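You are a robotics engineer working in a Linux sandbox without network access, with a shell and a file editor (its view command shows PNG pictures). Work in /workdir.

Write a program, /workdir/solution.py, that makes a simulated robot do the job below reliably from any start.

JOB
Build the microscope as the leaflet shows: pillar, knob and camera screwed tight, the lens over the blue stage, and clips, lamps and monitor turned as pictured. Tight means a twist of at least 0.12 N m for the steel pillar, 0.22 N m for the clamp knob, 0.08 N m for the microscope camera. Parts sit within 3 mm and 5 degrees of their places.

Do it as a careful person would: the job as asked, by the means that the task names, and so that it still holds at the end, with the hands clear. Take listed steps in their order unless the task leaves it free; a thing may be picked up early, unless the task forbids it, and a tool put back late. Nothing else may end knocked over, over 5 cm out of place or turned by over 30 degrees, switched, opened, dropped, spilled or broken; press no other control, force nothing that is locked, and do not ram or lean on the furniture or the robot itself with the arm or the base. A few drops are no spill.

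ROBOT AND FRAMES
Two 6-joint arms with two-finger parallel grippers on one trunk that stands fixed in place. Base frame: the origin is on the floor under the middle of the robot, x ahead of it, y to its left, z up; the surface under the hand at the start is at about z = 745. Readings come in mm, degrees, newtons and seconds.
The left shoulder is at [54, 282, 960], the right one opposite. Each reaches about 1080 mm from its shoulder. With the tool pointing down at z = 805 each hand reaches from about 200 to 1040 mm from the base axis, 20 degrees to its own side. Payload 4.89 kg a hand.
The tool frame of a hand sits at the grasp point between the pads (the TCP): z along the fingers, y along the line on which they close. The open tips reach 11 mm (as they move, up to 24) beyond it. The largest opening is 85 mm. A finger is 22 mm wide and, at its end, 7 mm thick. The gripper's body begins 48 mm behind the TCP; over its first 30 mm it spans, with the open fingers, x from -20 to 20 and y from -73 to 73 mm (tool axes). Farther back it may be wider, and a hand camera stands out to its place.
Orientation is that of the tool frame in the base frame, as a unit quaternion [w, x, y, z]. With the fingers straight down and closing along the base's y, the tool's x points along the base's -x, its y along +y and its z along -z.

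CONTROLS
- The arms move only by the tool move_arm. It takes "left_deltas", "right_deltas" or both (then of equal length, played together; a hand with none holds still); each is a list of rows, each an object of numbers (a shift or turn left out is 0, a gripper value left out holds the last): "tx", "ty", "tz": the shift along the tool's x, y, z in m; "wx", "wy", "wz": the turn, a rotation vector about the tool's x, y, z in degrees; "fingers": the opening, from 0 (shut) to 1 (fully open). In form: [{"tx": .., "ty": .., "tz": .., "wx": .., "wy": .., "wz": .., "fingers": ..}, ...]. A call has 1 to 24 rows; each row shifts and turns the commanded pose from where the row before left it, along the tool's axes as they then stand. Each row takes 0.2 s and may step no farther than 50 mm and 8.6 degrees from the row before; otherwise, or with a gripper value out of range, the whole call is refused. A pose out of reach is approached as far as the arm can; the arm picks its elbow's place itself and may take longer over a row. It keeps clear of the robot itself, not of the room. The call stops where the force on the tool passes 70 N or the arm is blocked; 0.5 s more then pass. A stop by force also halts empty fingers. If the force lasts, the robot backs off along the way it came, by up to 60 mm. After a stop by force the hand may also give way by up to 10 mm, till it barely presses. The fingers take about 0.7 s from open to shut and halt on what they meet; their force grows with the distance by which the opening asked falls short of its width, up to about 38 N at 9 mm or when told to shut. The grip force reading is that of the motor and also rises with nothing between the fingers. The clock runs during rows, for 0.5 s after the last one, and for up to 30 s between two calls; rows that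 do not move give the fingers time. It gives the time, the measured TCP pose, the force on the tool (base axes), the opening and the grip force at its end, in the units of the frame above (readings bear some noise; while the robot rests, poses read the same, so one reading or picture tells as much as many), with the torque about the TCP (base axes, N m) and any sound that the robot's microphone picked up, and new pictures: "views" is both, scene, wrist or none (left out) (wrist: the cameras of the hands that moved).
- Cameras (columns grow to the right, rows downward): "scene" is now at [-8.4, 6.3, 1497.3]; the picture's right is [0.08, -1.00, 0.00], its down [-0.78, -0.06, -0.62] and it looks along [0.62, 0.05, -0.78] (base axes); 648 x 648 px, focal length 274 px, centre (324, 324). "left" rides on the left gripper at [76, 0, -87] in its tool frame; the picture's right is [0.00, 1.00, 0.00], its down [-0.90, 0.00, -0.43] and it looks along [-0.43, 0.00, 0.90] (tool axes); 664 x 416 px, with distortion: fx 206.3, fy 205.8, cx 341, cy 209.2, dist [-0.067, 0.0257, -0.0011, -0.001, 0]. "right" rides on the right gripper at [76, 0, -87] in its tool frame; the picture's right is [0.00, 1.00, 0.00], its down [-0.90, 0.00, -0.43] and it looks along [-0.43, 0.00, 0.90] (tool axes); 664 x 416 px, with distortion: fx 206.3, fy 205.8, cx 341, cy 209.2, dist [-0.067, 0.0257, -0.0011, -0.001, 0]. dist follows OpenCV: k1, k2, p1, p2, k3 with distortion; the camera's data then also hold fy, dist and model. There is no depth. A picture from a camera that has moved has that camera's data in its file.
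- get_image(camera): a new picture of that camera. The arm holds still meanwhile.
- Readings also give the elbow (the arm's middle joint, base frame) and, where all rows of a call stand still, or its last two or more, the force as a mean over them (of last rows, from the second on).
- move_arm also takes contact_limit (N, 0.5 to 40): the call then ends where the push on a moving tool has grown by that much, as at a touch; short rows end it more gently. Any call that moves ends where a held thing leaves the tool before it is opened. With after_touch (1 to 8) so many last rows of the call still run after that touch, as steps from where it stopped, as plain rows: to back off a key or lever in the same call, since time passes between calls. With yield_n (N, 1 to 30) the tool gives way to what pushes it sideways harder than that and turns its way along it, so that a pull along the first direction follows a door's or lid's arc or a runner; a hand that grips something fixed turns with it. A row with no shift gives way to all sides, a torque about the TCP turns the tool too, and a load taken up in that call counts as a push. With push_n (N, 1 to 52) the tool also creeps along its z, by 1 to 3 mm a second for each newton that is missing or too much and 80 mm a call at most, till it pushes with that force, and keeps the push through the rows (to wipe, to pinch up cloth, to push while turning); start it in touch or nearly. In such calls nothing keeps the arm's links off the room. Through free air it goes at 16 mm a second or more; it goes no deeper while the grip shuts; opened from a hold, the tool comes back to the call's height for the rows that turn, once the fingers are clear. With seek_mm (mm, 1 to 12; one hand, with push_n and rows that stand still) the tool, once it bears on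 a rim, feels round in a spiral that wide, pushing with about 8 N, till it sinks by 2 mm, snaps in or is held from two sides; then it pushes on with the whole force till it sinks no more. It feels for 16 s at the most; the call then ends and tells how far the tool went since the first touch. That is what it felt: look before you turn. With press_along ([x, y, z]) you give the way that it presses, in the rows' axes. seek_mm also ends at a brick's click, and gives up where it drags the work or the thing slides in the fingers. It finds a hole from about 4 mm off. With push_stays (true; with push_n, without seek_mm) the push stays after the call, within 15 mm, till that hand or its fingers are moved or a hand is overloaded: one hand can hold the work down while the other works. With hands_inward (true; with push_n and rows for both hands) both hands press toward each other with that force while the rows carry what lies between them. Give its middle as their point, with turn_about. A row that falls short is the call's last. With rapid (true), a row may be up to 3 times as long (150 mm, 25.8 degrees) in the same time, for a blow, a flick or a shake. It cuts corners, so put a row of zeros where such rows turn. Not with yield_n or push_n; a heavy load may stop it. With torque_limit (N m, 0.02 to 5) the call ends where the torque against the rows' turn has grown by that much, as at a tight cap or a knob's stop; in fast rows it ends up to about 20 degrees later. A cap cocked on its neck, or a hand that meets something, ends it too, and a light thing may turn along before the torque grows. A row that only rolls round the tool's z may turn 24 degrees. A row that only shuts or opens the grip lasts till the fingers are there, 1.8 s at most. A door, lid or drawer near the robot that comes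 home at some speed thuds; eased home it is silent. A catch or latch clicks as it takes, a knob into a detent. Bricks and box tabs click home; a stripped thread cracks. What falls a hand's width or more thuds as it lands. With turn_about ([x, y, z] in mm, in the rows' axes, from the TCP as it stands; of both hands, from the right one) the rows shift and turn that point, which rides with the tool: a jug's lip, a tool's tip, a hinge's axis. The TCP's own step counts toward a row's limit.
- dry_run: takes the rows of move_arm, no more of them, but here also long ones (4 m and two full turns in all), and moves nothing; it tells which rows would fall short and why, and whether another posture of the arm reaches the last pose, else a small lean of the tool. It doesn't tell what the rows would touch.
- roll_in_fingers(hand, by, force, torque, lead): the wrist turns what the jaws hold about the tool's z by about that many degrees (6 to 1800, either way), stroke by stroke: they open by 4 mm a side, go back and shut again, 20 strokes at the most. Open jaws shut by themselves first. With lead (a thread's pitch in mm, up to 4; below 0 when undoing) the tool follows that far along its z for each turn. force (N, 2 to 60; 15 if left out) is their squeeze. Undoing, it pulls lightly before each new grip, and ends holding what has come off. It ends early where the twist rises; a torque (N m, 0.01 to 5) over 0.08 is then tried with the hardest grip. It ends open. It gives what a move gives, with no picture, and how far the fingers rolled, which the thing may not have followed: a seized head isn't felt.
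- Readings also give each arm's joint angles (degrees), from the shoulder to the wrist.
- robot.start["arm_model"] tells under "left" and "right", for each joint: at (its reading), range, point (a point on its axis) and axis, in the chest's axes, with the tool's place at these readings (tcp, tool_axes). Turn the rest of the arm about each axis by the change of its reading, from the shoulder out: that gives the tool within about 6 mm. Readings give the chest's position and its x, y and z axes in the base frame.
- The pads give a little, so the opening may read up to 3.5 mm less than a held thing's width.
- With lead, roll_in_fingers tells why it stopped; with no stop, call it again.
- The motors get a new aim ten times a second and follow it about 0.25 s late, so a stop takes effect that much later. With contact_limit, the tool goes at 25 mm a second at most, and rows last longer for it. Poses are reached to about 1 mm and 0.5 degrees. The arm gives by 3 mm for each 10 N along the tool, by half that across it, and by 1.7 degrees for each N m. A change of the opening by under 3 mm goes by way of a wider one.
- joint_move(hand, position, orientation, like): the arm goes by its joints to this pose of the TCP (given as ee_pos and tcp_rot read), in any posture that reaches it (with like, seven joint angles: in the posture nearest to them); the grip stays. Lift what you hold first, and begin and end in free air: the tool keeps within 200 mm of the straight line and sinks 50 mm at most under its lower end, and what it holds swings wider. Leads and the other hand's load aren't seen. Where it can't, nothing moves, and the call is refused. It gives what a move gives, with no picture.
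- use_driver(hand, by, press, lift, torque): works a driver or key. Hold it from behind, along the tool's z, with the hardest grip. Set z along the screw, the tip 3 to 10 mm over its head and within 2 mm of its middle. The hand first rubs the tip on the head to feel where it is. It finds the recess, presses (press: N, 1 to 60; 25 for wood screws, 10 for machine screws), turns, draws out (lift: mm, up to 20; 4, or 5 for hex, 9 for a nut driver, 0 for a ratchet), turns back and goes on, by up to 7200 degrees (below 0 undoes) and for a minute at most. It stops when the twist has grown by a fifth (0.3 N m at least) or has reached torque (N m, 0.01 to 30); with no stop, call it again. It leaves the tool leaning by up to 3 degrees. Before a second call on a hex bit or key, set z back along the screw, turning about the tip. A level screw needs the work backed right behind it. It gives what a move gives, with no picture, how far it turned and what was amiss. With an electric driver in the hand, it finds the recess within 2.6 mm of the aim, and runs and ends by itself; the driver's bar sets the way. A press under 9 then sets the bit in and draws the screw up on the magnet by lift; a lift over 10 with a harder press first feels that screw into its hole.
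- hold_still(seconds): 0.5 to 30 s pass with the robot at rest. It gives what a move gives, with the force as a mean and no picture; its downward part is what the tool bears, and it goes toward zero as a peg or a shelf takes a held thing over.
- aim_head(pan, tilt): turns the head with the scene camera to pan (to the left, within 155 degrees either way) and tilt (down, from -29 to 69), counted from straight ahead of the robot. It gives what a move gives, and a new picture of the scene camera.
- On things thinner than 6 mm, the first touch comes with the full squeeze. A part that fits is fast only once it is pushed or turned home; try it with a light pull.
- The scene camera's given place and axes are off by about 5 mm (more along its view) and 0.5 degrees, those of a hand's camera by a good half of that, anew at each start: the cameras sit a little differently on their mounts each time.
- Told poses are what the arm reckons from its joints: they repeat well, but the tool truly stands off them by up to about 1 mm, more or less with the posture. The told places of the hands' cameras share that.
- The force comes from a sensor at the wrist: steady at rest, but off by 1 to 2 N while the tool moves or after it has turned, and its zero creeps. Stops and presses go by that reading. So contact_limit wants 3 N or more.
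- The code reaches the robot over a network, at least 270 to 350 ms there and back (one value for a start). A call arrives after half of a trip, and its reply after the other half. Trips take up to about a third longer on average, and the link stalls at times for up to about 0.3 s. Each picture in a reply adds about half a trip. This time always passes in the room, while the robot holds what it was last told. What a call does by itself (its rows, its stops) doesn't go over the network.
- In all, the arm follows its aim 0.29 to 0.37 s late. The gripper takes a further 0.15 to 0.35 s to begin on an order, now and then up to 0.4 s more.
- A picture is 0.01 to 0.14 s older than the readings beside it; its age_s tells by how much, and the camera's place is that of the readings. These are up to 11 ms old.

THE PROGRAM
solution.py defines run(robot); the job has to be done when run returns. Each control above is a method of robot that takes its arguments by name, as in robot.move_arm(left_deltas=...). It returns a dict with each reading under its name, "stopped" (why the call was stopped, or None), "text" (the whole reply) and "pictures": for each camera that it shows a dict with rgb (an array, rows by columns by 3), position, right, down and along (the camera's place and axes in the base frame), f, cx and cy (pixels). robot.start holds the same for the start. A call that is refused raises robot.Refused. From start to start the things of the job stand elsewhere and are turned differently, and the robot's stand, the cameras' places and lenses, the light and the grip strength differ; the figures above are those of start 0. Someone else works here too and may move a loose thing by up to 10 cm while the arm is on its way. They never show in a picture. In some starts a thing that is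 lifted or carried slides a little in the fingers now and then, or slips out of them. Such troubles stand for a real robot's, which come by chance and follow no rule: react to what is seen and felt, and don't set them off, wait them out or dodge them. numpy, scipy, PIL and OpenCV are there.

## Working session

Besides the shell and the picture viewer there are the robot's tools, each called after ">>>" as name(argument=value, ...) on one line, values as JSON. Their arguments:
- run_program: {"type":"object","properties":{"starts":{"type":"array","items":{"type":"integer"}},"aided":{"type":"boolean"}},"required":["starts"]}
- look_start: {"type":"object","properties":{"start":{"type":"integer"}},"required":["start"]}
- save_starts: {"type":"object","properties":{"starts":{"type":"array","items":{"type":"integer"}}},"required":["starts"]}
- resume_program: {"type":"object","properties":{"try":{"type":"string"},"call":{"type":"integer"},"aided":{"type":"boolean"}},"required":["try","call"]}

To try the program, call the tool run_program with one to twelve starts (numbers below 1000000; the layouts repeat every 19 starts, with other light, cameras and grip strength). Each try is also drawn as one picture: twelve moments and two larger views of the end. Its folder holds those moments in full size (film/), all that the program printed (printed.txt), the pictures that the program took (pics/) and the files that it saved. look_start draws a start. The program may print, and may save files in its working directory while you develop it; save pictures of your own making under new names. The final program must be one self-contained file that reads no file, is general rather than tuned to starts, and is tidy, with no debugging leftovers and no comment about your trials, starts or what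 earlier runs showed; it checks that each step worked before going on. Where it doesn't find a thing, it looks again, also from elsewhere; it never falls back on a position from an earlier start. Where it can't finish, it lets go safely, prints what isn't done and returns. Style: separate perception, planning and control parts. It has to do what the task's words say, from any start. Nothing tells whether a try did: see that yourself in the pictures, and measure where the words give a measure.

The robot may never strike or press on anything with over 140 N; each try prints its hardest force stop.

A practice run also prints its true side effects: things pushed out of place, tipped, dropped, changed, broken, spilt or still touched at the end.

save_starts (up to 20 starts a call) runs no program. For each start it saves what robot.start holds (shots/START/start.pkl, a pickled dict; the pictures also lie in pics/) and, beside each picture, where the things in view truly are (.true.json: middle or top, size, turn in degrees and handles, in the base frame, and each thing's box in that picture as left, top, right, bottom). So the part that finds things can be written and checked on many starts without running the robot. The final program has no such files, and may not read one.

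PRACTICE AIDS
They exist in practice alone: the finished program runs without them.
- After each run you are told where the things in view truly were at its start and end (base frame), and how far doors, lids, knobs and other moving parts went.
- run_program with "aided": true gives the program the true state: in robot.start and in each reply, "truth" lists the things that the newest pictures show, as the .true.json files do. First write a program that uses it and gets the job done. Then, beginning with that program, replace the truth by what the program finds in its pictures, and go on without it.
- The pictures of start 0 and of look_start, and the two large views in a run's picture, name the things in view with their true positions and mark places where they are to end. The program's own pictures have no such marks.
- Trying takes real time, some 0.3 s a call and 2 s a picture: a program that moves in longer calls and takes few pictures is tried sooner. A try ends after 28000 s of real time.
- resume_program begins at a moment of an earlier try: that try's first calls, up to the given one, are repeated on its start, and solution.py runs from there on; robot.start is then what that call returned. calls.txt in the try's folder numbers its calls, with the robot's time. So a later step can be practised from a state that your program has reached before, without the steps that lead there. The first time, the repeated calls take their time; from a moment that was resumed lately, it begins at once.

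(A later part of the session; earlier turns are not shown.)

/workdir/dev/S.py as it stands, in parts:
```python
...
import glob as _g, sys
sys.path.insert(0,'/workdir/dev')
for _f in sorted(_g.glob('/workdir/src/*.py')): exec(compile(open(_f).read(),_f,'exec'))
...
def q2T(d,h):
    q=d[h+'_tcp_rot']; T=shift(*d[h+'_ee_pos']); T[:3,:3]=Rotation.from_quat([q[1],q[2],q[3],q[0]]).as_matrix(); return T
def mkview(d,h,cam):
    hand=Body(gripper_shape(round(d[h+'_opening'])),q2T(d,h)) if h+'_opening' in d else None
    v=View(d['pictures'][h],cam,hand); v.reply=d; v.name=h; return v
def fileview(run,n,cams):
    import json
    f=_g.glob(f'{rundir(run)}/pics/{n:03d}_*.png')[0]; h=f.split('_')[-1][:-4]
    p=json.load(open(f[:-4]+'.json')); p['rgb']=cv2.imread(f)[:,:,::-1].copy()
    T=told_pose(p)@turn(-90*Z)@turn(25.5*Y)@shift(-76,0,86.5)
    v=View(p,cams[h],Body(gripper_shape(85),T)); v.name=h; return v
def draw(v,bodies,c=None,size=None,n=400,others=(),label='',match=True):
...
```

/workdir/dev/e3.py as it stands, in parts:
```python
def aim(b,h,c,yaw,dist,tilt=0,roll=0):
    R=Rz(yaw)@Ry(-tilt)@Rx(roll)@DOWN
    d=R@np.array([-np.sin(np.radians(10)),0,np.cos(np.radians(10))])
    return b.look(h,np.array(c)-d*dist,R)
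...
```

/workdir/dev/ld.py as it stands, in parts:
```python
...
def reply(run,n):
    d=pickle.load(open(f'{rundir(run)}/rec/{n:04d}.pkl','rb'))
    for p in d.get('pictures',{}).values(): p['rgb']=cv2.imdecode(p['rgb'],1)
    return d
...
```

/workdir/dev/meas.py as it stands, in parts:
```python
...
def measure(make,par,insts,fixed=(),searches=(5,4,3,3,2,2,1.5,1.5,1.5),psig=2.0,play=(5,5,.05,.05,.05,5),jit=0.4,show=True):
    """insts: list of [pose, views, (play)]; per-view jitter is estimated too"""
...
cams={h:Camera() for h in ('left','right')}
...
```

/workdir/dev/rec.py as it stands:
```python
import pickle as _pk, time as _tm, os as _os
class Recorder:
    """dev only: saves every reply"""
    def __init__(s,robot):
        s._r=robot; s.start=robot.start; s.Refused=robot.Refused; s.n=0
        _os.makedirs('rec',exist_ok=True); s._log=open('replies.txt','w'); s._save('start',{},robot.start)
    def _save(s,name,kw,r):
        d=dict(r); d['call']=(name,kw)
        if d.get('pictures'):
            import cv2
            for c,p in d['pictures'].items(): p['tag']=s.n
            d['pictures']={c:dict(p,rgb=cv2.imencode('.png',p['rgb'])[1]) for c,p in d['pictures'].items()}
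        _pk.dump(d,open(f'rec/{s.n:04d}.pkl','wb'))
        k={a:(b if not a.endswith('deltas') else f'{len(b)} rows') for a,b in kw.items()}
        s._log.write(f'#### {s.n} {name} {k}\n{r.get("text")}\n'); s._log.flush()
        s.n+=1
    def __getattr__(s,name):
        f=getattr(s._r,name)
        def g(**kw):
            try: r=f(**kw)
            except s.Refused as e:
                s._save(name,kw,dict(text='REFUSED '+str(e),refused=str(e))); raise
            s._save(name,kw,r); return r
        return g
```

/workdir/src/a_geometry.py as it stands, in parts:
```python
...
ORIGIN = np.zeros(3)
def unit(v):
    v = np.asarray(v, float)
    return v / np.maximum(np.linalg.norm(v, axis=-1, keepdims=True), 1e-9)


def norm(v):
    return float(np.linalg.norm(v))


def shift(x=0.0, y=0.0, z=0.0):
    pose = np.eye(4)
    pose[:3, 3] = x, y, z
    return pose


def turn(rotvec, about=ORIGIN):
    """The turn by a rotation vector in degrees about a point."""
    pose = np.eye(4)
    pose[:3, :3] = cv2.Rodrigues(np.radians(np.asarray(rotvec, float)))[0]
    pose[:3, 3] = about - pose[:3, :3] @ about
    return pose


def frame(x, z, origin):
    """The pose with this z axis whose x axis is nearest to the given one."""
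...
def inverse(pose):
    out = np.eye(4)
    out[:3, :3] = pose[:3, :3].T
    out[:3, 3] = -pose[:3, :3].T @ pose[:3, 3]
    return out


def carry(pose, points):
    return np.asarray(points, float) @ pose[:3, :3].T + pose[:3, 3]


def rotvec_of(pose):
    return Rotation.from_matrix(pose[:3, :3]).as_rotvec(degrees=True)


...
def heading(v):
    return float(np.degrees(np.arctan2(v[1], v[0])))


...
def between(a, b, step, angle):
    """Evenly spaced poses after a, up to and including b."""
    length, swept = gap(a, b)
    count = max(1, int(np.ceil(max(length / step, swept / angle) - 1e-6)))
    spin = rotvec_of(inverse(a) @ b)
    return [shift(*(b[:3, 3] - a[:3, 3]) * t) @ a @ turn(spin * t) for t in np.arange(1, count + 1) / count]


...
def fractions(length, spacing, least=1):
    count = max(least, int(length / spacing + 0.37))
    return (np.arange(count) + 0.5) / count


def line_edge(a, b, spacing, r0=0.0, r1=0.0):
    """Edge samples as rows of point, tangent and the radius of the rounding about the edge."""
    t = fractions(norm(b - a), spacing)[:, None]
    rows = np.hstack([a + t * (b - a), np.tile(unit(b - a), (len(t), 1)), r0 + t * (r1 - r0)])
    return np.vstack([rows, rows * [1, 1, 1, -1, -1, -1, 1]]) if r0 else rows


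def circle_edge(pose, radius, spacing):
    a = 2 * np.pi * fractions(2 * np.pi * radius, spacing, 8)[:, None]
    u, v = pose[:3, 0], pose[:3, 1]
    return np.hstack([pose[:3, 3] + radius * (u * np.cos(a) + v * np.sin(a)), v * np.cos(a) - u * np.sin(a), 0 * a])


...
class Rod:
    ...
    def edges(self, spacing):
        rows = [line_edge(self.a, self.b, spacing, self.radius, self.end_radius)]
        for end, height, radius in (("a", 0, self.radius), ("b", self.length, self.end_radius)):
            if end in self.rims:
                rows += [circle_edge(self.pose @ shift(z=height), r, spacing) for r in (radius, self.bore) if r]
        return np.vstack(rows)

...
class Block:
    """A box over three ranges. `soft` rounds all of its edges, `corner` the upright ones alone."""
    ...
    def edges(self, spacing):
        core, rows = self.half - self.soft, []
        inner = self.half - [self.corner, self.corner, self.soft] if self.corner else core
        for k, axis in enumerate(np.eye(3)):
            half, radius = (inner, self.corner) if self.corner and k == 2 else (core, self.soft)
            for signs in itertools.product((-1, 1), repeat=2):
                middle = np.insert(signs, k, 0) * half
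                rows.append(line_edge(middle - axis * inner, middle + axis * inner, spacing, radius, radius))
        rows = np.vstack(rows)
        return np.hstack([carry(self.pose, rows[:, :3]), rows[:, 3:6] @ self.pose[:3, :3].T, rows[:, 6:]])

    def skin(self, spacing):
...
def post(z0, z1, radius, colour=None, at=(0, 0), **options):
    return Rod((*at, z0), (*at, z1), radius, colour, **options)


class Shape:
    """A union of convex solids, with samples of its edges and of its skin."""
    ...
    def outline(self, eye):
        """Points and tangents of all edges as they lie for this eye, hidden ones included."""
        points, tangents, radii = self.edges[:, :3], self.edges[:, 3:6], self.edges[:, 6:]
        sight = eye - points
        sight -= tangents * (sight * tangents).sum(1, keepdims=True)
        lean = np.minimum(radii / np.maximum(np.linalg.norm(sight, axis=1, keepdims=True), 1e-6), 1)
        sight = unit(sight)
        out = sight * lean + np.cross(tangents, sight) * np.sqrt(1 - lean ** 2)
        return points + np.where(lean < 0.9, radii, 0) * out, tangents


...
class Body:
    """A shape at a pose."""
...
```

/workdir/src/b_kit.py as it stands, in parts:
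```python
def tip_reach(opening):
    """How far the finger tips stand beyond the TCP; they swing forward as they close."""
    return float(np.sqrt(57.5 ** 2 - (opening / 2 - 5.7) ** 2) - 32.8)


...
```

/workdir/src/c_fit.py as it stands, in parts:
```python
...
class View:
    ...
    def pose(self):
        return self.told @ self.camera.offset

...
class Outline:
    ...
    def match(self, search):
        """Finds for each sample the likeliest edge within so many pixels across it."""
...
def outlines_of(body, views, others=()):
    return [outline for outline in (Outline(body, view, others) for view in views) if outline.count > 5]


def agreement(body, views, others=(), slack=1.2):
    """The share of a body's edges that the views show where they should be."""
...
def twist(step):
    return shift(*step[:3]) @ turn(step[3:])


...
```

View /tmp/a.png

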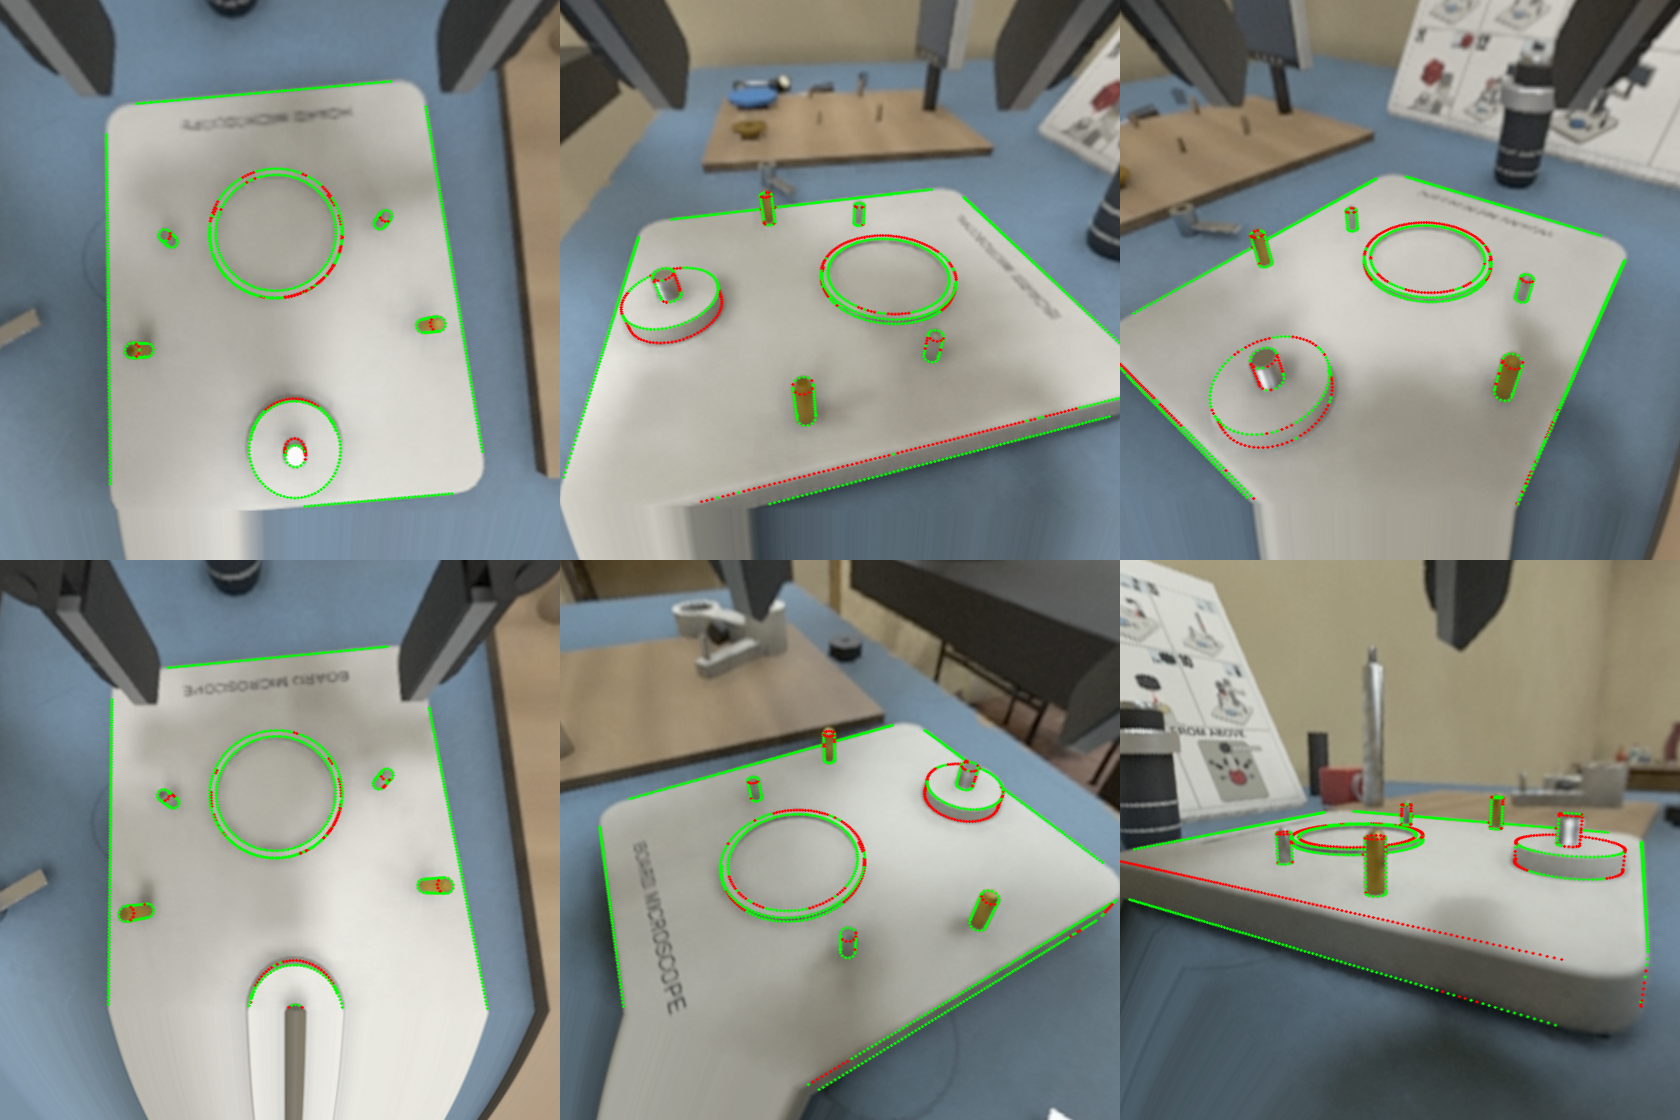

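View /tmp/b.png

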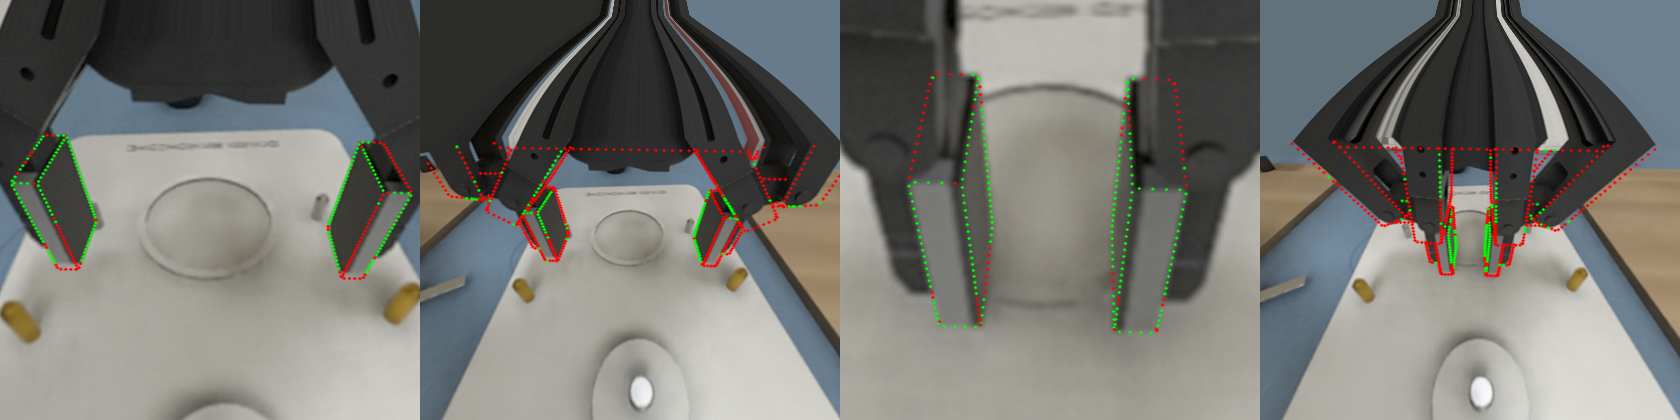

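```bash
cd /workdir; python3 - <<'E'
import re
s=open('src/a_geometry.py').read()
s=s.replace('''def line_edge(a, b, spacing, r0=0.0, r1=0.0):
    """Edge samples as rows of point, tangent and the radius of the rounding about the edge."""
    t = fractions(norm(b - a), spacing)[:, None]
    rows = np.hstack([a + t * (b - a), np.tile(unit(b - a), (len(t), 1)), r0 + t * (r1 - r0)])
    return np.vstack([rows, rows * [1, 1, 1, -1, -1, -1, 1]]) if r0 else rows
''','''def line_edge(a, b, spacing, r0=0.0, r1=0.0, facing=ORIGIN):
    """Edge samples as rows of point, tangent, radius of the rounding, and the way that a rounded corner faces."""
    t = fractions(norm(b - a), spacing)[:, None]
    return np.vstack([np.hstack([a + t * (b - a), 0 * t + side * unit(b - a), r0 + t * (r1 - r0), 0 * t + facing])
                      for side in ((1, -1) if r0 else (1,))])
''')
s=s.replace('''    return np.hstack([pose[:3, 3] + radius * (u * np.cos(a) + v * np.sin(a)), v * np.cos(a) - u * np.sin(a), 0 * a])
''','''    points = pose[:3, 3] + radius * (u * np.cos(a) + v * np.sin(a))
    return np.hstack([points, v * np.cos(a) - u * np.sin(a), np.zeros((len(a), 4))])
''')
s=s.replace('''                middle = np.insert(signs, k, 0) * half
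                rows.append(line_edge(middle - axis * inner, middle + axis * inner, spacing, radius, radius))
        rows = np.vstack(rows)
        return np.hstack([carry(self.pose, rows[:, :3]), rows[:, 3:6] @ self.pose[:3, :3].T, rows[:, 6:]])
''','''                side = np.insert(signs, k, 0)
                a, b = carry(self.pose, [side * half - axis * inner, side * half + axis * inner])
                rows.append(line_edge(a, b, spacing, radius, radius, self.pose[:3, :3] @ unit(side)))
        return np.vstack(rows)
''')
s=s.replace('''        points, tangents, radii = self.edges[:, :3], self.edges[:, 3:6], self.edges[:, 6:]
''','''        points, tangents, radii, facing = np.split(self.edges, [3, 6, 7], axis=1)
''')
s=s.replace('''        return points + np.where(lean < 0.9, radii, 0) * out, tangents
''','''        real = (radii[:, 0] == 0) | (lean[:, 0] < 0.9) & ((out * facing).sum(1) >= 0.69 * (facing ** 2).sum(1))
        return (points + radii * out)[real], tangents[real]
''')
open('src/a_geometry.py','w').write(s)
E
cat >> dev/meas.py <<'E'
def base(top=19,hw=85,y0=-78.5,y1=127.5,soft=2.5,cor=15,rr=33,rb=29.5,rh=21.5,cx=52,cr=2.7,ch=30.8,lx=66,ly=52,lr=3.1,lh=36.8,by=100,br=20,bh=27,sr=4.1,sh=38.8,bot=3):
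    s=[Block((-hw,hw),(y0,y1),(bot,top),soft=soft,corner=cor),post(top,rh,rr,bore=rb),post(top,bh,br,at=(0,by)),post(bh,sh,sr,at=(0,by))]
    for k in (-1,1): s+=[post(top,ch,cr,at=(k*cx,0)),post(top,lh,lr,at=(k*lx,ly))]
    return s
import inspect
def defaults(f): return {k:v.default for k,v in inspect.signature(f).parameters.items()}
def calib(V,cam,T,sh,searches=(5,4,3,2,2,1.5,1.5,1.5)):
    B=Body(sh,T)
    for s in searches:
        A=np.diag(1/np.r_[5,5,5,1,1,5,5,5,5,1,1,1.]**2); b=np.zeros(12); ax=shift(*B.middle)
        for o in outlines_of(B,V):
            o.match(s); J=np.hstack([o.rows(ax),-o.rows(o.view.pose)]); W=J.T*o.weight; A+=W@J; b+=W@o.miss
        d=np.linalg.solve(A,b); B.pose=ax@twist(d[:6])@inverse(ax)@B.pose; cam.offset=cam.offset@twist(d[6:])
    print('base',B.pose[:3,3],B.pose[:3,2]*57.3,'cam',cam.offset[:3,3],rotvec_of(cam.offset),agreement(B,V))
    return B.pose
E
cat > /tmp/m1.py <<'E'
import sys; sys.path.insert(0,'/workdir/dev')
from meas import *
VL=[mkview(reply(5,n),'left',cams['left']) for n in range(3,14)];VR=[mkview(reply(5,n),'right',cams['right']) for n in [41,42,43,44,45,46,47,99]]
T=shift(422,20,745)@turn(95*Z)@shift(0,-24,0)
par=defaults(base)
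for it in range(2):
    TL=calib(VL,cams['left'],T,Shape(base(**par)));TR=calib(VR,cams['right'],T,Shape(base(**par)))
    par,out=measure(base,par,[[TL,VL],[TR,VR]],jit=0.15)
def pads(hx=11,y0=42.7,y1=49.3,t0=-26,t1=10):
    return [Block((-hx,hx),(s*y0,s*y1),(t0,t1)) for s in (-1,1)]
for h,V in (('left',VL),('right',VR)):
    I=[]
    for v in V:
        T=v.told@turn(-90*Z)@turn(25.5*Y)@shift(-76.2,0,86 if h=='left' else 87.1); v.hand=None; I.append([T,[v]])
    par,out=measure(pads,defaults(pads),I[:5],play=(.3,.3,.01,.01,.01,.01),jit=.001,searches=(3,2,2,1.5,1.5))
    print([(inverse(i[0])@o[2])[:3,3] for i,o in zip(I,out)])
E
time python3 /tmp/m1.py | grep -v '^  pose'
```

```text
base [446.11  22.28 744.44] [-0.16 -0.03 57.3 ] cam [-3.1   0.77  5.75] [-0.03 -0.09  0.12] 0.7593396332122672
base [445.41  22.28 745.71] [-0.16  0.09 57.3 ] cam [-1.38 -1.29  6.31] [-0.12 -0.06 -0.03] 0.7491180604614257
top=19.15(0.09) hw=84.94(0.04) y0=-78.67(0.05) y1=127.19(0.06) soft=2.64(0.10) cor=15.80(1.15) rr=32.89(0.02) rb=29.58(0.02) rh=21.33(0.09) cx=52.05(0.04) cr=2.91(0.02) ch=30.44(0.13) lx=66.12(0.04) ly=52.15(0.03) lr=3.25(0.01) lh=36.47(0.12) by=100.12(0.05) br=19.88(0.01) bh=26.77(0.09) sr=4.12(0.02) sh=38.64(0.11) bot=2.74(0.10)
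base [446.02  22.27 744.36] [-0.01 -0.01 57.3 ] cam [-3.03  0.68  5.85] [-0.05 -0.13  0.16] 0.7717038000850882
base [445.33  22.29 745.66] [-0.01  0.09 57.3 ] cam [-1.51 -1.34  6.36] [-0.14 -0.01 -0.08] 0.7578182243712142
top=19.20(0.09) hw=84.92(0.04) y0=-78.68(0.05) y1=127.13(0.06) soft=2.68(0.10) cor=16.19(1.12) rr=32.89(0.02) rb=29.57(0.02) rh=21.35(0.09) cx=52.04(0.04) cr=2.91(0.02) ch=30.43(0.13) lx=66.10(0.04) ly=52.14(0.03) lr=3.25(0.01) lh=36.46(0.12) by=100.10(0.05) br=19.88(0.01) bh=26.77(0.09) sr=4.12(0.02) sh=38.63(0.11) bot=2.71(0.10)
hx=10.95(0.04) y0=42.80(0.08) y1=49.34(0.09) t0=-25.71(0.10) t1=11.48(0.18)
[array([ 0.1 , -0.14,  0.  ]), array([-0.17, -0.06, -0.  ]), array([-0.02, -0.12,  0.  ]), array([ 0.08, -0.11,  0.  ]), array([ 0.04, -0.12,  0.  ])]
hx=11.81(0.03) y0=43.24(0.08) y1=48.78(0.09) t0=-26.60(0.10) t1=11.26(0.18)
[array([0.04, 0.23, 0.  ]), array([-0. ,  0.2, -0. ]), array([-0.02,  0.25,  0.  ]), array([ 0.01,  0.24, -0.  ]), array([ 0.01,  0.23, -0.  ])]
real	0m14.041s
user	0m23.128s
sys	0m0.204s
```

```bash
cd /workdir; cat >> dev/meas.py <<'E'
cams['left'].offset=twist([-2.85,.65,5.9,-.07,-.17,.16]); cams['right'].offset=twist([-1.5,-1.25,6.4,-.12,-.03,0.0])
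def clip(r=7,h=18,bore=2.9,w=4.5,L=36,z0=6.2,z1=7.2):
    return [post(0,h,r,bore=bore),Block((5,L),(-w,w),(z0,z1))]
def lamp(r=8.5,h=26,h2=30,r2=4,nr=3,n1=61,bx=3,bz=68,cx=14,cz=75,hx=19,hz=73,ex=30.5,ez=61,hr=7.8,tr=3.5,tl=5,bore=3.4):
    d=unit([ex-hx,0,ez-hz]); a=np.array([hx,0,hz])
    return [post(0,h,r,bore=bore,rims='a'),post(h,h2,r,end_radius=r2,rims='b'),post(h2,n1,nr,rims=''),Rod((0,0,n1),(bx,0,bz),nr,rims=''),Rod((bx,0,bz),(cx,0,cz),nr,rims=''),
            Rod(a-d*tl,a,tr,end_radius=hr,rims=''),Rod(a,(ex,0,ez),hr,rims='b')]
def disc(r=29,h=6,bore=0): return [post(0,h,r,bore=bore)]
def arm(r=20,h=40,bore=10.4,L=100,rr=24,rb=17.4,rh=26,w=11,bh=26,kw=7.5,kh=12,kl=87,px=80,pr=3,ph=32,ny=50,nz=13,nr=10.5,n0=13,n1=26):
    return [post(0,h,r,bore=bore),post(0,rh,rr,at=(0,-L),bore=rb),Block((-w,w),(-L+19,-14),(0,bh)),Block((14,kl),(-kw,kw),(0,kh)),post(kh,ph,pr,at=(px,0))]+[Rod((s*n0,-ny,nz),(s*n1,-ny,nz),nr) for s in(-1,1)]
def lens(r=17,c0=60,c1=72,cr=23,nr=14.5,nh=87,tr=12.5,h=92):
    return [post(0,c0,r),post(c0,c1,cr),post(c1,nh,nr),post(nh,h,tr)]
def camera(w=22,z0=6,z1=45,soft=2,r=17,bore=13):
    return [Block((-w,w),(-w,w),(z0,z1),soft=soft),post(0,z0,r,bore=bore)]
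def pillar(r=10,h=130,sr=4,sh=146): return [post(0,h,r),post(h,sh,sr)]
def monitor(r=8,h=48,w=54,y0=-8,y1=8,top=118,soft=1.5): return [post(0,h,r),Block((-w,w),(y0,y1),(h,top),soft=soft)]
E
cat > /tmp/m2.py <<'E'
import sys; sys.path.insert(0,'/workdir/dev')
from meas import *
ims=[]
def do(f,insts,show,par=None,**k):
    print(f.__name__)
    I=[[i[0],[fileview(4,n,cams) for n in i[1]],*i[2:]] for i in insts]
    par,out=measure(f,{**defaults(f),**(par or {})},I,jit=.2,**k)
    for i in show: ims.append(draw(out[i][0],[out[i][1]],n=290))
fl=(5,5,.5,.05,.05,5); fr=(5,5,5,20,20,20)
do(clip,[[shift(394,164,744.4)@turn(-58*Z)@shift(-14.5,0,0),[6,7,9,10,12,13],fl]],[1,3])
do(lamp,[[shift(375,480,752.6)@turn(-110*Z)@turn(90*X)@shift(-13.5,0,-39.5),[19,21,22,24,34,35],fr]],[1,2,3])
do(disc,[[shift(370,370,762.4),[45,46,48,49,51],fl]],[3],fixed=['bore'])
do(disc,[[shift(370,265,762.4),[57,59,60,62,63],fl]],[3],par=dict(r=17,h=3,bore=4.3))
do(arm,[[shift(432,-298,755.5)@turn(33*Z)@shift(-30.5,52,0),[104,105,106,108,109],fl]],[0,1,2,3])
do(disc,[[shift(306,-240,745.5),[115,116,117,118],fl]],[0,3],par=dict(r=17.5,h=19,bore=4.3))
do(lens,[[shift(601,50,745.5),[132,133,135],fl],[shift(601,50,744.5),[87,88,85],fl]],[0,2,3])
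do(camera,[[shift(647,-199,767.5)@turn(100*Z)@turn(90*X)@shift(0,0,-23),[125,127,128,139,141],fr]],[0,2])
do(pillar,[[shift(560,-140,755.5),[139,140,141,128,127],fl]],[0,2])
do(monitor,[[shift(572,325,754.5)@turn(-90*Z),[93,94,71,74,75],fl]],[0,1,3])
cv2.imwrite('/tmp/a.png',mosaic(ims,6))
E
time python3 /tmp/m2.py
```

```text
clip
r=7.00(0.02) h=17.83(0.12) bore=2.93(0.04) w=4.63(0.02) L=36.05(0.07) z0=6.88(0.13) z1=6.89(0.13)
  pose [386.31 176.01 744.46] yaw -58.5 tilt 0.0 [0.76 0.83 0.82 0.72 0.77 0.75]
lamp
r=8.08(0.03) h=26.00(2.00) h2=30.89(0.10) r2=3.57(0.25) nr=1.00(0.02) n1=61.25(0.31) bx=2.18(0.26) bz=66.08(0.31) cx=13.02(1.48) cz=76.06(1.36) hx=17.88(1.50) hz=71.74(1.33) ex=29.88(0.08) ez=61.05(0.13) hr=7.51(0.04) tr=4.43(0.50) tl=5.00(2.00) bore=3.52(0.54)
  pose [416.72 479.16 752.85] yaw -109.9 tilt 89.3 [0.72 0.77 0.78 0.6  0.75 0.68]
disc
r=29.05(0.05) h=4.46(0.09)
  pose [370.12 370.04 762.97] yaw -0.0 tilt 0.0 [0.81 0.85 0.89 0.83 0.78]
disc
r=16.97(0.03) h=0.04(0.05) bore=4.01(0.03)
  pose [370.07 265.05 764.85] yaw -0.2 tilt 0.0 [0.83 0.88 0.88 0.87 0.87]
arm
r=20.09(0.03) h=39.49(0.09) bore=10.09(0.03) L=100.04(0.12) rr=25.14(0.03) rb=18.06(0.03) rh=23.68(0.09) w=12.00(0.02) bh=22.99(0.09) kw=7.86(0.03) kh=12.83(0.10) kl=86.70(0.14) px=78.54(0.13) pr=3.24(0.05) ph=31.80(0.30) ny=47.84(0.07) nz=12.14(0.10) nr=10.76(0.04) n0=12.26(0.04) n1=25.99(0.05)
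  pose [ 377.3  -270.91  756.13] yaw 33.1 tilt 0.1 [0.79 0.81 0.8  0.8  0.78]
disc
r=17.42(0.05) h=18.03(0.40) bore=4.08(0.04)
  pose [ 305.17 -239.85  746.27] yaw 0.0 tilt 0.0 [0.65 0.62 0.56 0.48]
lens
r=17.21(0.05) c0=59.16(0.13) c1=71.95(0.14) cr=22.76(0.05) nr=14.86(0.04) nh=85.92(0.16) tr=12.15(0.05) h=89.97(0.14)
  pose [600.95  49.67 746.77] yaw -0.1 tilt 0.1   pose [600.97  49.66 746.42] yaw 0.0 tilt 0.0 [0.69 0.68 0.63 0.64 0.63 0.68]
camera
w=21.79(0.07) z0=6.30(0.10) z1=46.11(0.14) soft=3.05(0.29) r=16.10(0.08) bore=12.25(0.09)
  pose [ 623.96 -202.97  767.5 ] yaw 99.3 tilt 89.8 [0.66 0.71 0.75 0.7  0.71]
pillar
r=9.79(0.02) h=129.35(0.19) sr=3.47(0.04) sh=145.79(0.23)
  pose [ 559.29 -139.73  755.22] yaw 0.1 tilt 0.1 [0.5  0.65 0.74 0.64 0.78]
monitor
r=7.87(0.03) h=50.60(0.18) w=53.36(0.12) y0=-7.62(0.15) y1=8.13(0.22) top=118.00(0.16) soft=2.27(0.41)
  pose [571.84 325.03 754.54] yaw -89.9 tilt 0.1 [0.72 0.68 0.67 0.75 0.72]
real	0m8.309s
user	0m9.612s
sys	0m0.190s
```

View /tmp/a.png

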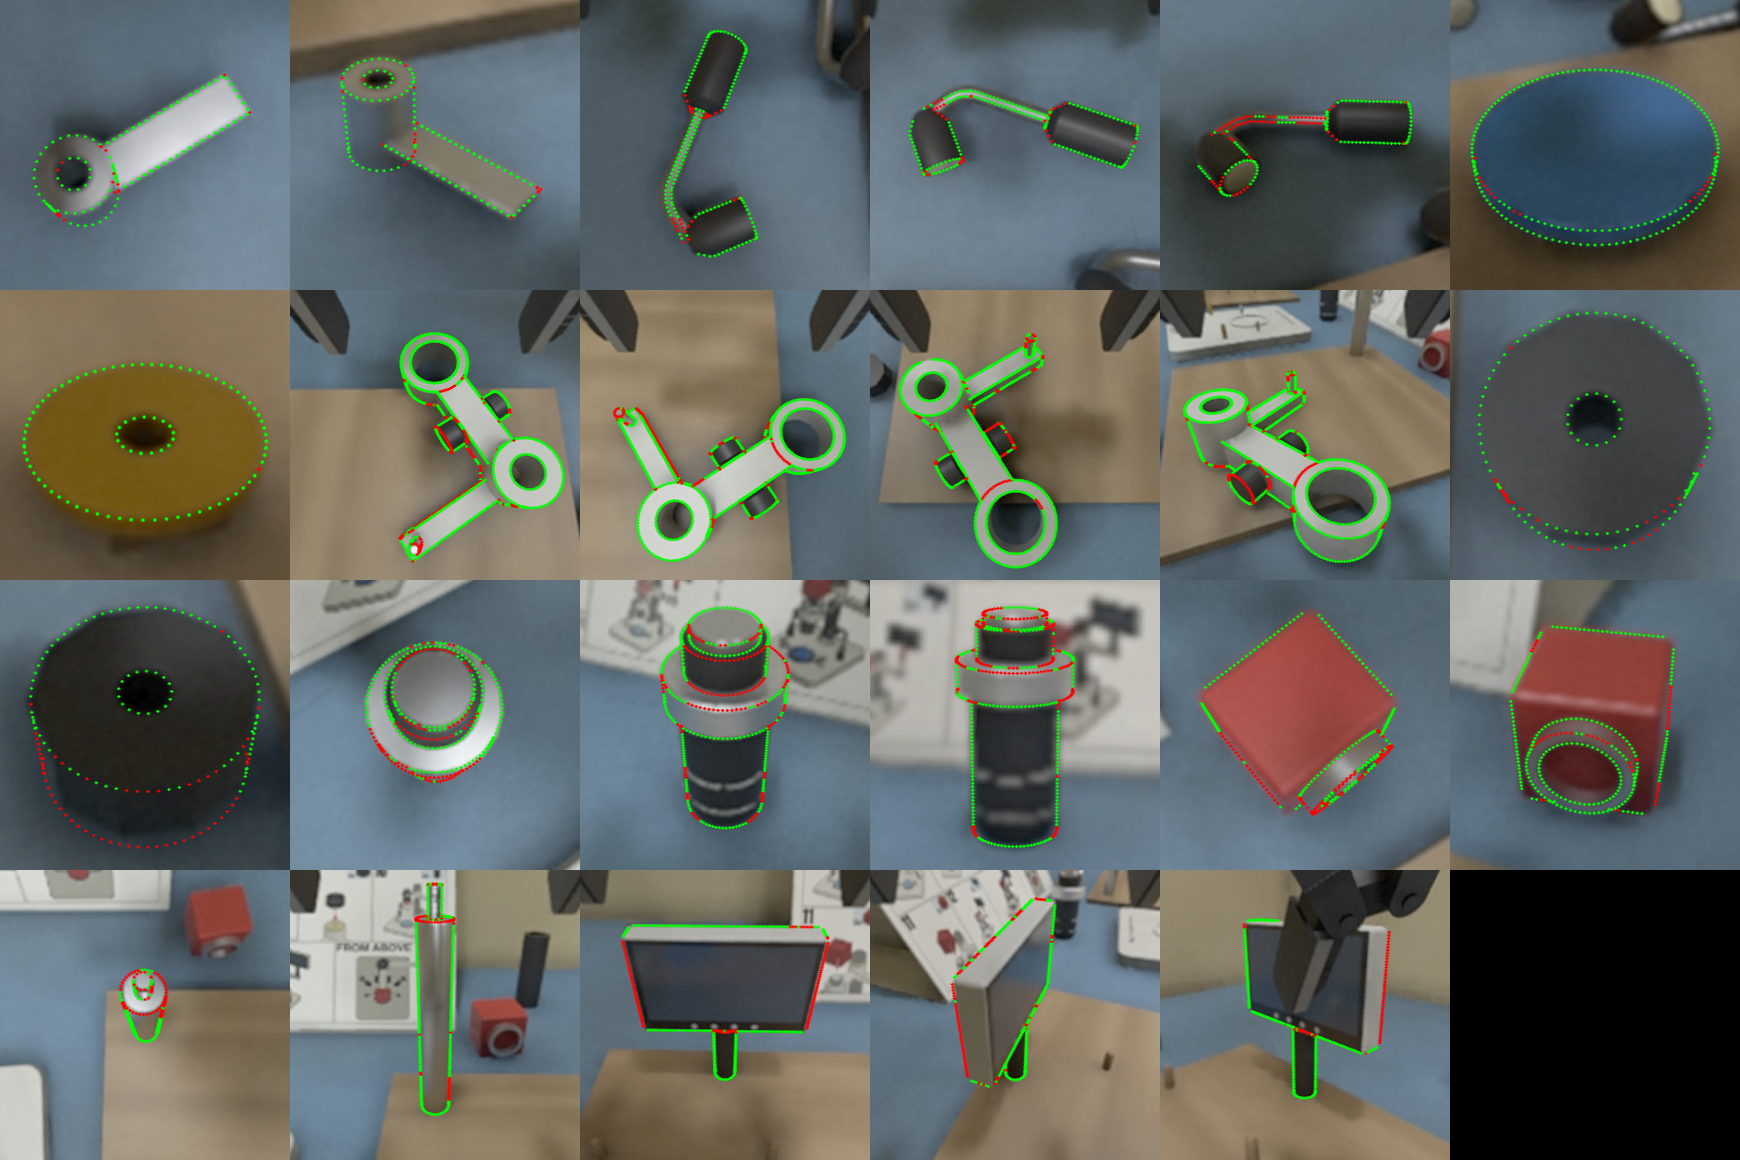

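```bash
cd /workdir; cat > dev/xl.py <<'E'
# experiment helpers
import sys; sys.path.insert(0,'/workdir/dev')
from meas import *
from rec import Recorder
DOWN=frame(-X,-Z,ORIGIN)
def at(p,yaw=0): return shift(*p)@turn(yaw*Z)@DOWN
class A:
    def __init__(s,robot,h):
        s.r=robot;s.h=h;s.note(robot.start);s.aim=s.pose; s.Refused=robot.Refused
    def note(s,d):
        s.d=d;s.pose=q2T(d,s.h);s.w=d[s.h+'_opening'];s.f=np.array(d[s.h+'_wrist_force'])
    def say(s,tag=''):
        keys=('clock','left_','right_','chest','head','left joints','right joints')
        print(tag,'p',s.pose[:3,3],'yaw %.1f'%heading(-s.pose[:3,0]),'w',s.w,'gf',s.d[s.h+'_grasp_force'],'f',s.f,'t',s.d[s.h+'_torque'],[l[:230] for l in s.d['text'].split('\n') if not l.startswith(keys)])
    def rows(s,rows,**k):
        s.note(s.r.move_arm(**{s.h+'_deltas':rows},**k))
        if s.d['stopped'] or 'push_n' in k or 'yield_n' in k: s.aim=s.pose
        return s.d
    def go(s,*Ts,step=40,ang=8,w=None,**k):
        P=[];a=s.aim
        for T in Ts: P+=between(a,T,step,ang);a=T
        for i in range(0,len(P),24):
            rows=[]
            for T in P[i:i+24]:
                D=inverse(s.aim)@T; s.aim=T
                rows.append(dict(zip(('tx','ty','tz','wx','wy','wz'),map(float,[*D[:3,3]/1000,*rotvec_of(D)]))))
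            if w is not None: rows[0]['fingers']=w/85
            s.rows(rows,**{a:b for a,b in k.items() if a!='views' or i+24>=len(P)})
            if s.d['stopped'] or 'out of reach' in s.d['text']:
                if 'contact_limit' not in k: s.say('STOP')
                break
        return s.d
    def grip(s,w): return s.rows([{'fingers':w/85},{},{}])
    def up(s,dz,**k): return s.go(shift(z=dz)@s.aim,**k)
    def look(s,T=None,**k):
        d=s.go(T,views='wrist',**k) if T is not None else s.rows([{}],views='wrist')
        v=mkview(d,s.h,cams[s.h]); v.tool=v.told@turn(-90*Z)@turn(25.5*Y)@shift(-76.2,0,86 if s.h=='left' else 87.1); return v
    def roll(s,**k):
        s.note(s.r.roll_in_fingers(hand=s.h,**k)); s.aim=s.pose; s.say('roll')
    def truth(s,*names):
        print('   T',[(t['name'],t['centre'],t['yaw'],t['tilt'],t['foot_top_z']) for t in s.d['truth'] if any(n in t['name'] for n in names)])
    def pick(s,p,tipz,width,yaw=0,z=950):
        g=at([p[0],p[1],tipz+tip_reach(width)],yaw)
        s.go(at([*s.aim[:2,3],max(z,s.aim[2,3])],heading(-s.aim[:3,0])),at([p[0],p[1],z],yaw),shift(z=25)@g,w=min(85,width+20)); s.go(g,step=8); s.grip(0); s.say('picked')
        s.up(25,step=8); s.go(at([p[0],p[1],z],yaw))
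BL=shift(446.0,22.27,744.5)@turn(95*Z); BR=shift(445.33,22.29,745.7)@turn(95*Z)
E
cat > solution.py <<'E'
import sys; sys.path.insert(0,'/workdir/dev')
from xl import *
def run(robot):
    robot=Recorder(robot); L=A(robot,'left'); R=A(robot,'right')
    R.go(at([500,-400,1000]))
    for p,st in [([420,200,900],40),([420,200,880],40),([420,200,860],5),([421,200,860],5),([421,201,860],5),([421,201,850],2),([420,200,850],2),([440,100,850],40),([440,100,850],40),([440,100,830],3)]:
        v=L.look(at(p),step=st); print(p,'ee',L.pose[:3,3]-p,'cam',v.tool[:3,3]-p,rotvec_of(inverse(L.aim)@v.tool))
    # plate
    L.pick([370,370],765.3,58,z=850)
    c=carry(BL,[0,0,19]); g=at([c[0],c[1],c[2]+2.8+tip_reach(58)],-85)
    L.look(at([c[0],c[1],850],-85)); L.look(shift(z=10)@g); L.go(shift(z=-3)@g,step=1,contact_limit=5); L.say('plate %.1f'%g[2,3]); L.grip(70); L.look(shift(z=50)@g); L.truth('plate')
    # clip
    L.pick([386.3,176],753.5,14,yaw=-58+180,z=850)
    c=carry(BL,[52,0,19]); g=at([c[0],c[1],c[2]+9+tip_reach(14)],95)
    L.look(shift(z=40)@g)
    for off in (2.5,2,1.5,1,0.5,0):
        G=g@shift(x=off)
        L.look(shift(z=16)@G); L.go(shift(z=-3)@G,step=1,contact_limit=5); L.say('clip off %.1f left %.1f'%(off,L.pose[2,3]-g[2,3])); L.truth('clip')
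        if off: L.up(15,step=2,contact_limit=15); L.say(' up')
    L.rows([{}]*4,push_n=12); L.say('push')
    L.go(L.aim@turn(10*Z),ang=2); L.say('turn'); L.go(L.aim@turn(-10*Z),ang=2); L.say('turn')
    L.up(4,step=0.5,contact_limit=8); L.say('pull');L.up(-6,step=0.5,contact_limit=8); L.say('push')
    L.grip(30); L.look(shift(z=50)@g); L.truth('clip','base')
    L.go(at([440,80,950]),at([450,380,980]))
    # pillar
    R.pick([559.3,-139.7],755.5+105,20,z=980)
    c=carry(BR,[0,100,27]); g=at([c[0],c[1],c[2]+105+tip_reach(20)],0)
    R.look(shift(z=60)@g); R.look(shift(z=18)@g); R.go(shift(z=-3)@g,step=1,contact_limit=5); R.say('pillar %.1f'%g[2,3]); R.truth('pillar')
    R.rows([{}]*4,push_n=8); R.say('push')
    for i in range(4):
        R.rows([{'wz':10}]*3,push_n=8,torque_limit=0.3); R.say('turn')
    R.look(); R.truth('pillar','base')
    for i in range(3):
        R.roll(by=720,force=30,torque=0.2,lead=1.5); R.look(); R.truth('pillar','base')
    R.grip(50); R.look(shift(z=60)@R.aim); R.truth('pillar','base')
E
```

```text
(no output)
```

>>> run_program(starts=[0], aided=true)

```text
start 0: the program ran to its end; ended at 325 s after 74 calls; force stops 0; side effects: none; picture: runs/006_start0/film.png
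truly, at the start (base frame, mm): microscope base middle [422.0, 20.0, 764.0], turned 95.0 degrees; stage plate middle [370.0, 370.0, 766.0], turned -90.0 degrees; stage clip middle [394.0, 164.0, 754.0], turned -58.0 degrees; spot lamp middle [375.0, 480.0, 753.0], turned -110.0 degrees; stage clip middle [531.0, 511.0, 754.0], turned 78.0 degrees; spot lamp middle [434.0, 430.0, 762.0], turned -109.0 degrees; spacer sleeve middle [749.0, -257.0, 790.0], turned 70.0 degrees; focus arm middle [432.0, -298.0, 775.0], turned 33.0 degrees; brass washer middle [370.0, 265.0, 764.0], turned -90.0 degrees; zoom lens middle [601.0, 50.0, 791.0], turned 62.0 degrees; small monitor middle [572.0, 325.0, 814.0], turned -90.0 degrees; steel pillar middle [560.0, -140.0, 828.0], turned -90.0 degrees; clamp knob middle [306.0, -240.0, 754.0], turned 84.0 degrees; microscope camera middle [647.0, -199.0, 767.0], turned 100.0 degrees; parts board middle [462.0, -225.0, 756.0], turned -90.0 degrees; microscope leaflet middle [769.0, 50.0, 878.0], turned -90.0 degrees
truly, at the end (base frame, mm): microscope base middle [412.0, 19.0, 764.0], turned 91.0 degrees; stage plate middle [436.0, 20.0, 767.0], turned -180.0 degrees; stage clip middle [394.0, 164.0, 754.0], turned -58.0 degrees; spot lamp middle [375.0, 480.0, 753.0], turned -110.0 degrees; stage clip middle [531.0, 511.0, 754.0], turned 78.0 degrees; spot lamp middle [434.0, 430.0, 762.0], turned -109.0 degrees; spacer sleeve middle [749.0, -257.0, 790.0], turned 70.0 degrees; focus arm middle [432.0, -298.0, 775.0], turned 33.0 degrees; brass washer middle [370.0, 265.0, 764.0], turned -90.0 degrees; zoom lens middle [601.0, 50.0, 791.0], turned 62.0 degrees; small monitor middle [572.0, 325.0, 814.0], turned -90.0 degrees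; steel pillar middle [336.0, 18.0, 848.0], turned 43.0 degrees; clamp knob middle [306.0, -240.0, 754.0], turned 84.0 degrees; microscope camera middle [647.0, -199.0, 767.0], turned 100.0 degrees; peg board middle [463.0, 315.0, 759.0], turned -90.0 degrees; parts board middle [462.0, -225.0, 756.0], turned -90.0 degrees
 yaw -0.0 w 20.1 gf 38.0 f [ 0.  -0.2  0.7] t [0.03, -0.01, 0.0] []
pillar 902.2 p [344.8  13.6 908.2] yaw -0.0 w 20.1 gf 38.0 f [-0.2  0.3 -3.9] t [-0.02, 0.03, 0.0] ["stopped in row 14 (right hand): the force on the tool changed by as much as was asked; the commanded pose now lies on the row's line, as far along as the tool got"]
   T [('steel pillar', [346.0, 14.0, 851.0], -90.0, 0, [778.0, 924.0])]
push p [345.   13.7 908.2] yaw -0.0 w 20.1 gf 37.9 f [-4.1 -1.7  4.3] t [-0.09, 0.11, -0.01] []
turn p [345.   14.1 908.1] yaw -30.0 w 20.1 gf 37.8 f [-2.  -0.5  2.7] t [-0.12, 0.0, 0.02] []
turn p [345.7  14.5 908. ] yaw -59.9 w 20.1 gf 37.8 f [-2.4 -0.7  4.4] t [-0.17, -0.04, 0.03] []
turn p [346.2  14.5 907.8] yaw -89.7 w 20.1 gf 37.9 f [-2.8  2.3  3.3] t [-0.18, -0.09, 0.07] []
turn p [345.4  14.5 907.5] yaw -99.7 w 20.1 gf 38.2 f [-2.9  1.2 -5. ] t [-0.13, -0.27, 0.06] ['stopped in row 3 (right hand): the torque grew by the amount asked; the commanded pose is now the measured one']
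   T [('microscope base', [421.0, 19.0, 764.0], 94.0, 0, [745.0, 784.0]), ('steel pillar', [345.0, 13.0, 850.0], 172.0, 0, [778.0, 923.0])]
roll p [338.7   7.3 912.1] yaw -134.0 w 19.5 gf 37.6 f [-1.3  5.  -3.4] t [-0.17, -0.22, 0.02] ['fingers rolled: 136.0', 'strokes: 4', 'stopped: the arm has no room for the strokes']
   T [('microscope base', [420.0, 18.0, 764.0], 94.0, 0, [745.0, 784.0]), ('steel pillar', [344.0, 13.0, 850.0], -9.0, 0, [777.0, 923.0])]
roll p [343.8  12.9 875.4] yaw -100.7 w 85.2 gf 0.0 f [-1.7  1.1 -3.4] t [-0.11, -0.22, 0.05] ['fingers rolled: 137.0', 'strokes: 3', 'stopped: the twist at the wrist rose to the torque asked for']
   T [('microscope base', [420.0, 18.0, 764.0], 94.0, 0, [745.0, 784.0]), ('steel pillar', [344.0, 13.0, 849.0], -131.0, 0, [776.0, 922.0])]
roll p [332.2  13.9 883.2] yaw -133.1 w 20.1 gf 38.1 f [-4.9  4.5 -3.4] t [-0.18, -0.31, 0.04] ['fingers rolled: 137.0', 'strokes: 4', 'stopped: the arm has no room for the strokes']
   T [('microscope base', [412.0, 19.0, 764.0], 91.0, 0, [745.0, 784.0]), ('steel pillar', [336.0, 18.0, 848.0], 43.0, 0, [776.0, 921.0])]
STOP p [332.7  12.4 909.9] yaw -133.1 w 49.9 gf 0.0 f [-2.5  0.5 -4.7] t [-0.07, -0.31, 0.03] ['right hand out of reach, approached as far as the arm can: row 1 (row 1: the arm would meet the other arm; short by 4.0 mm and 0.0 degrees)']
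   T [('microscope base', [412.0, 19.0, 764.0], 91.0, 0, [745.0, 784.0]), ('steel pillar', [336.0, 18.0, 848.0], 43.0, 0, [776.0, 921.0])]
```

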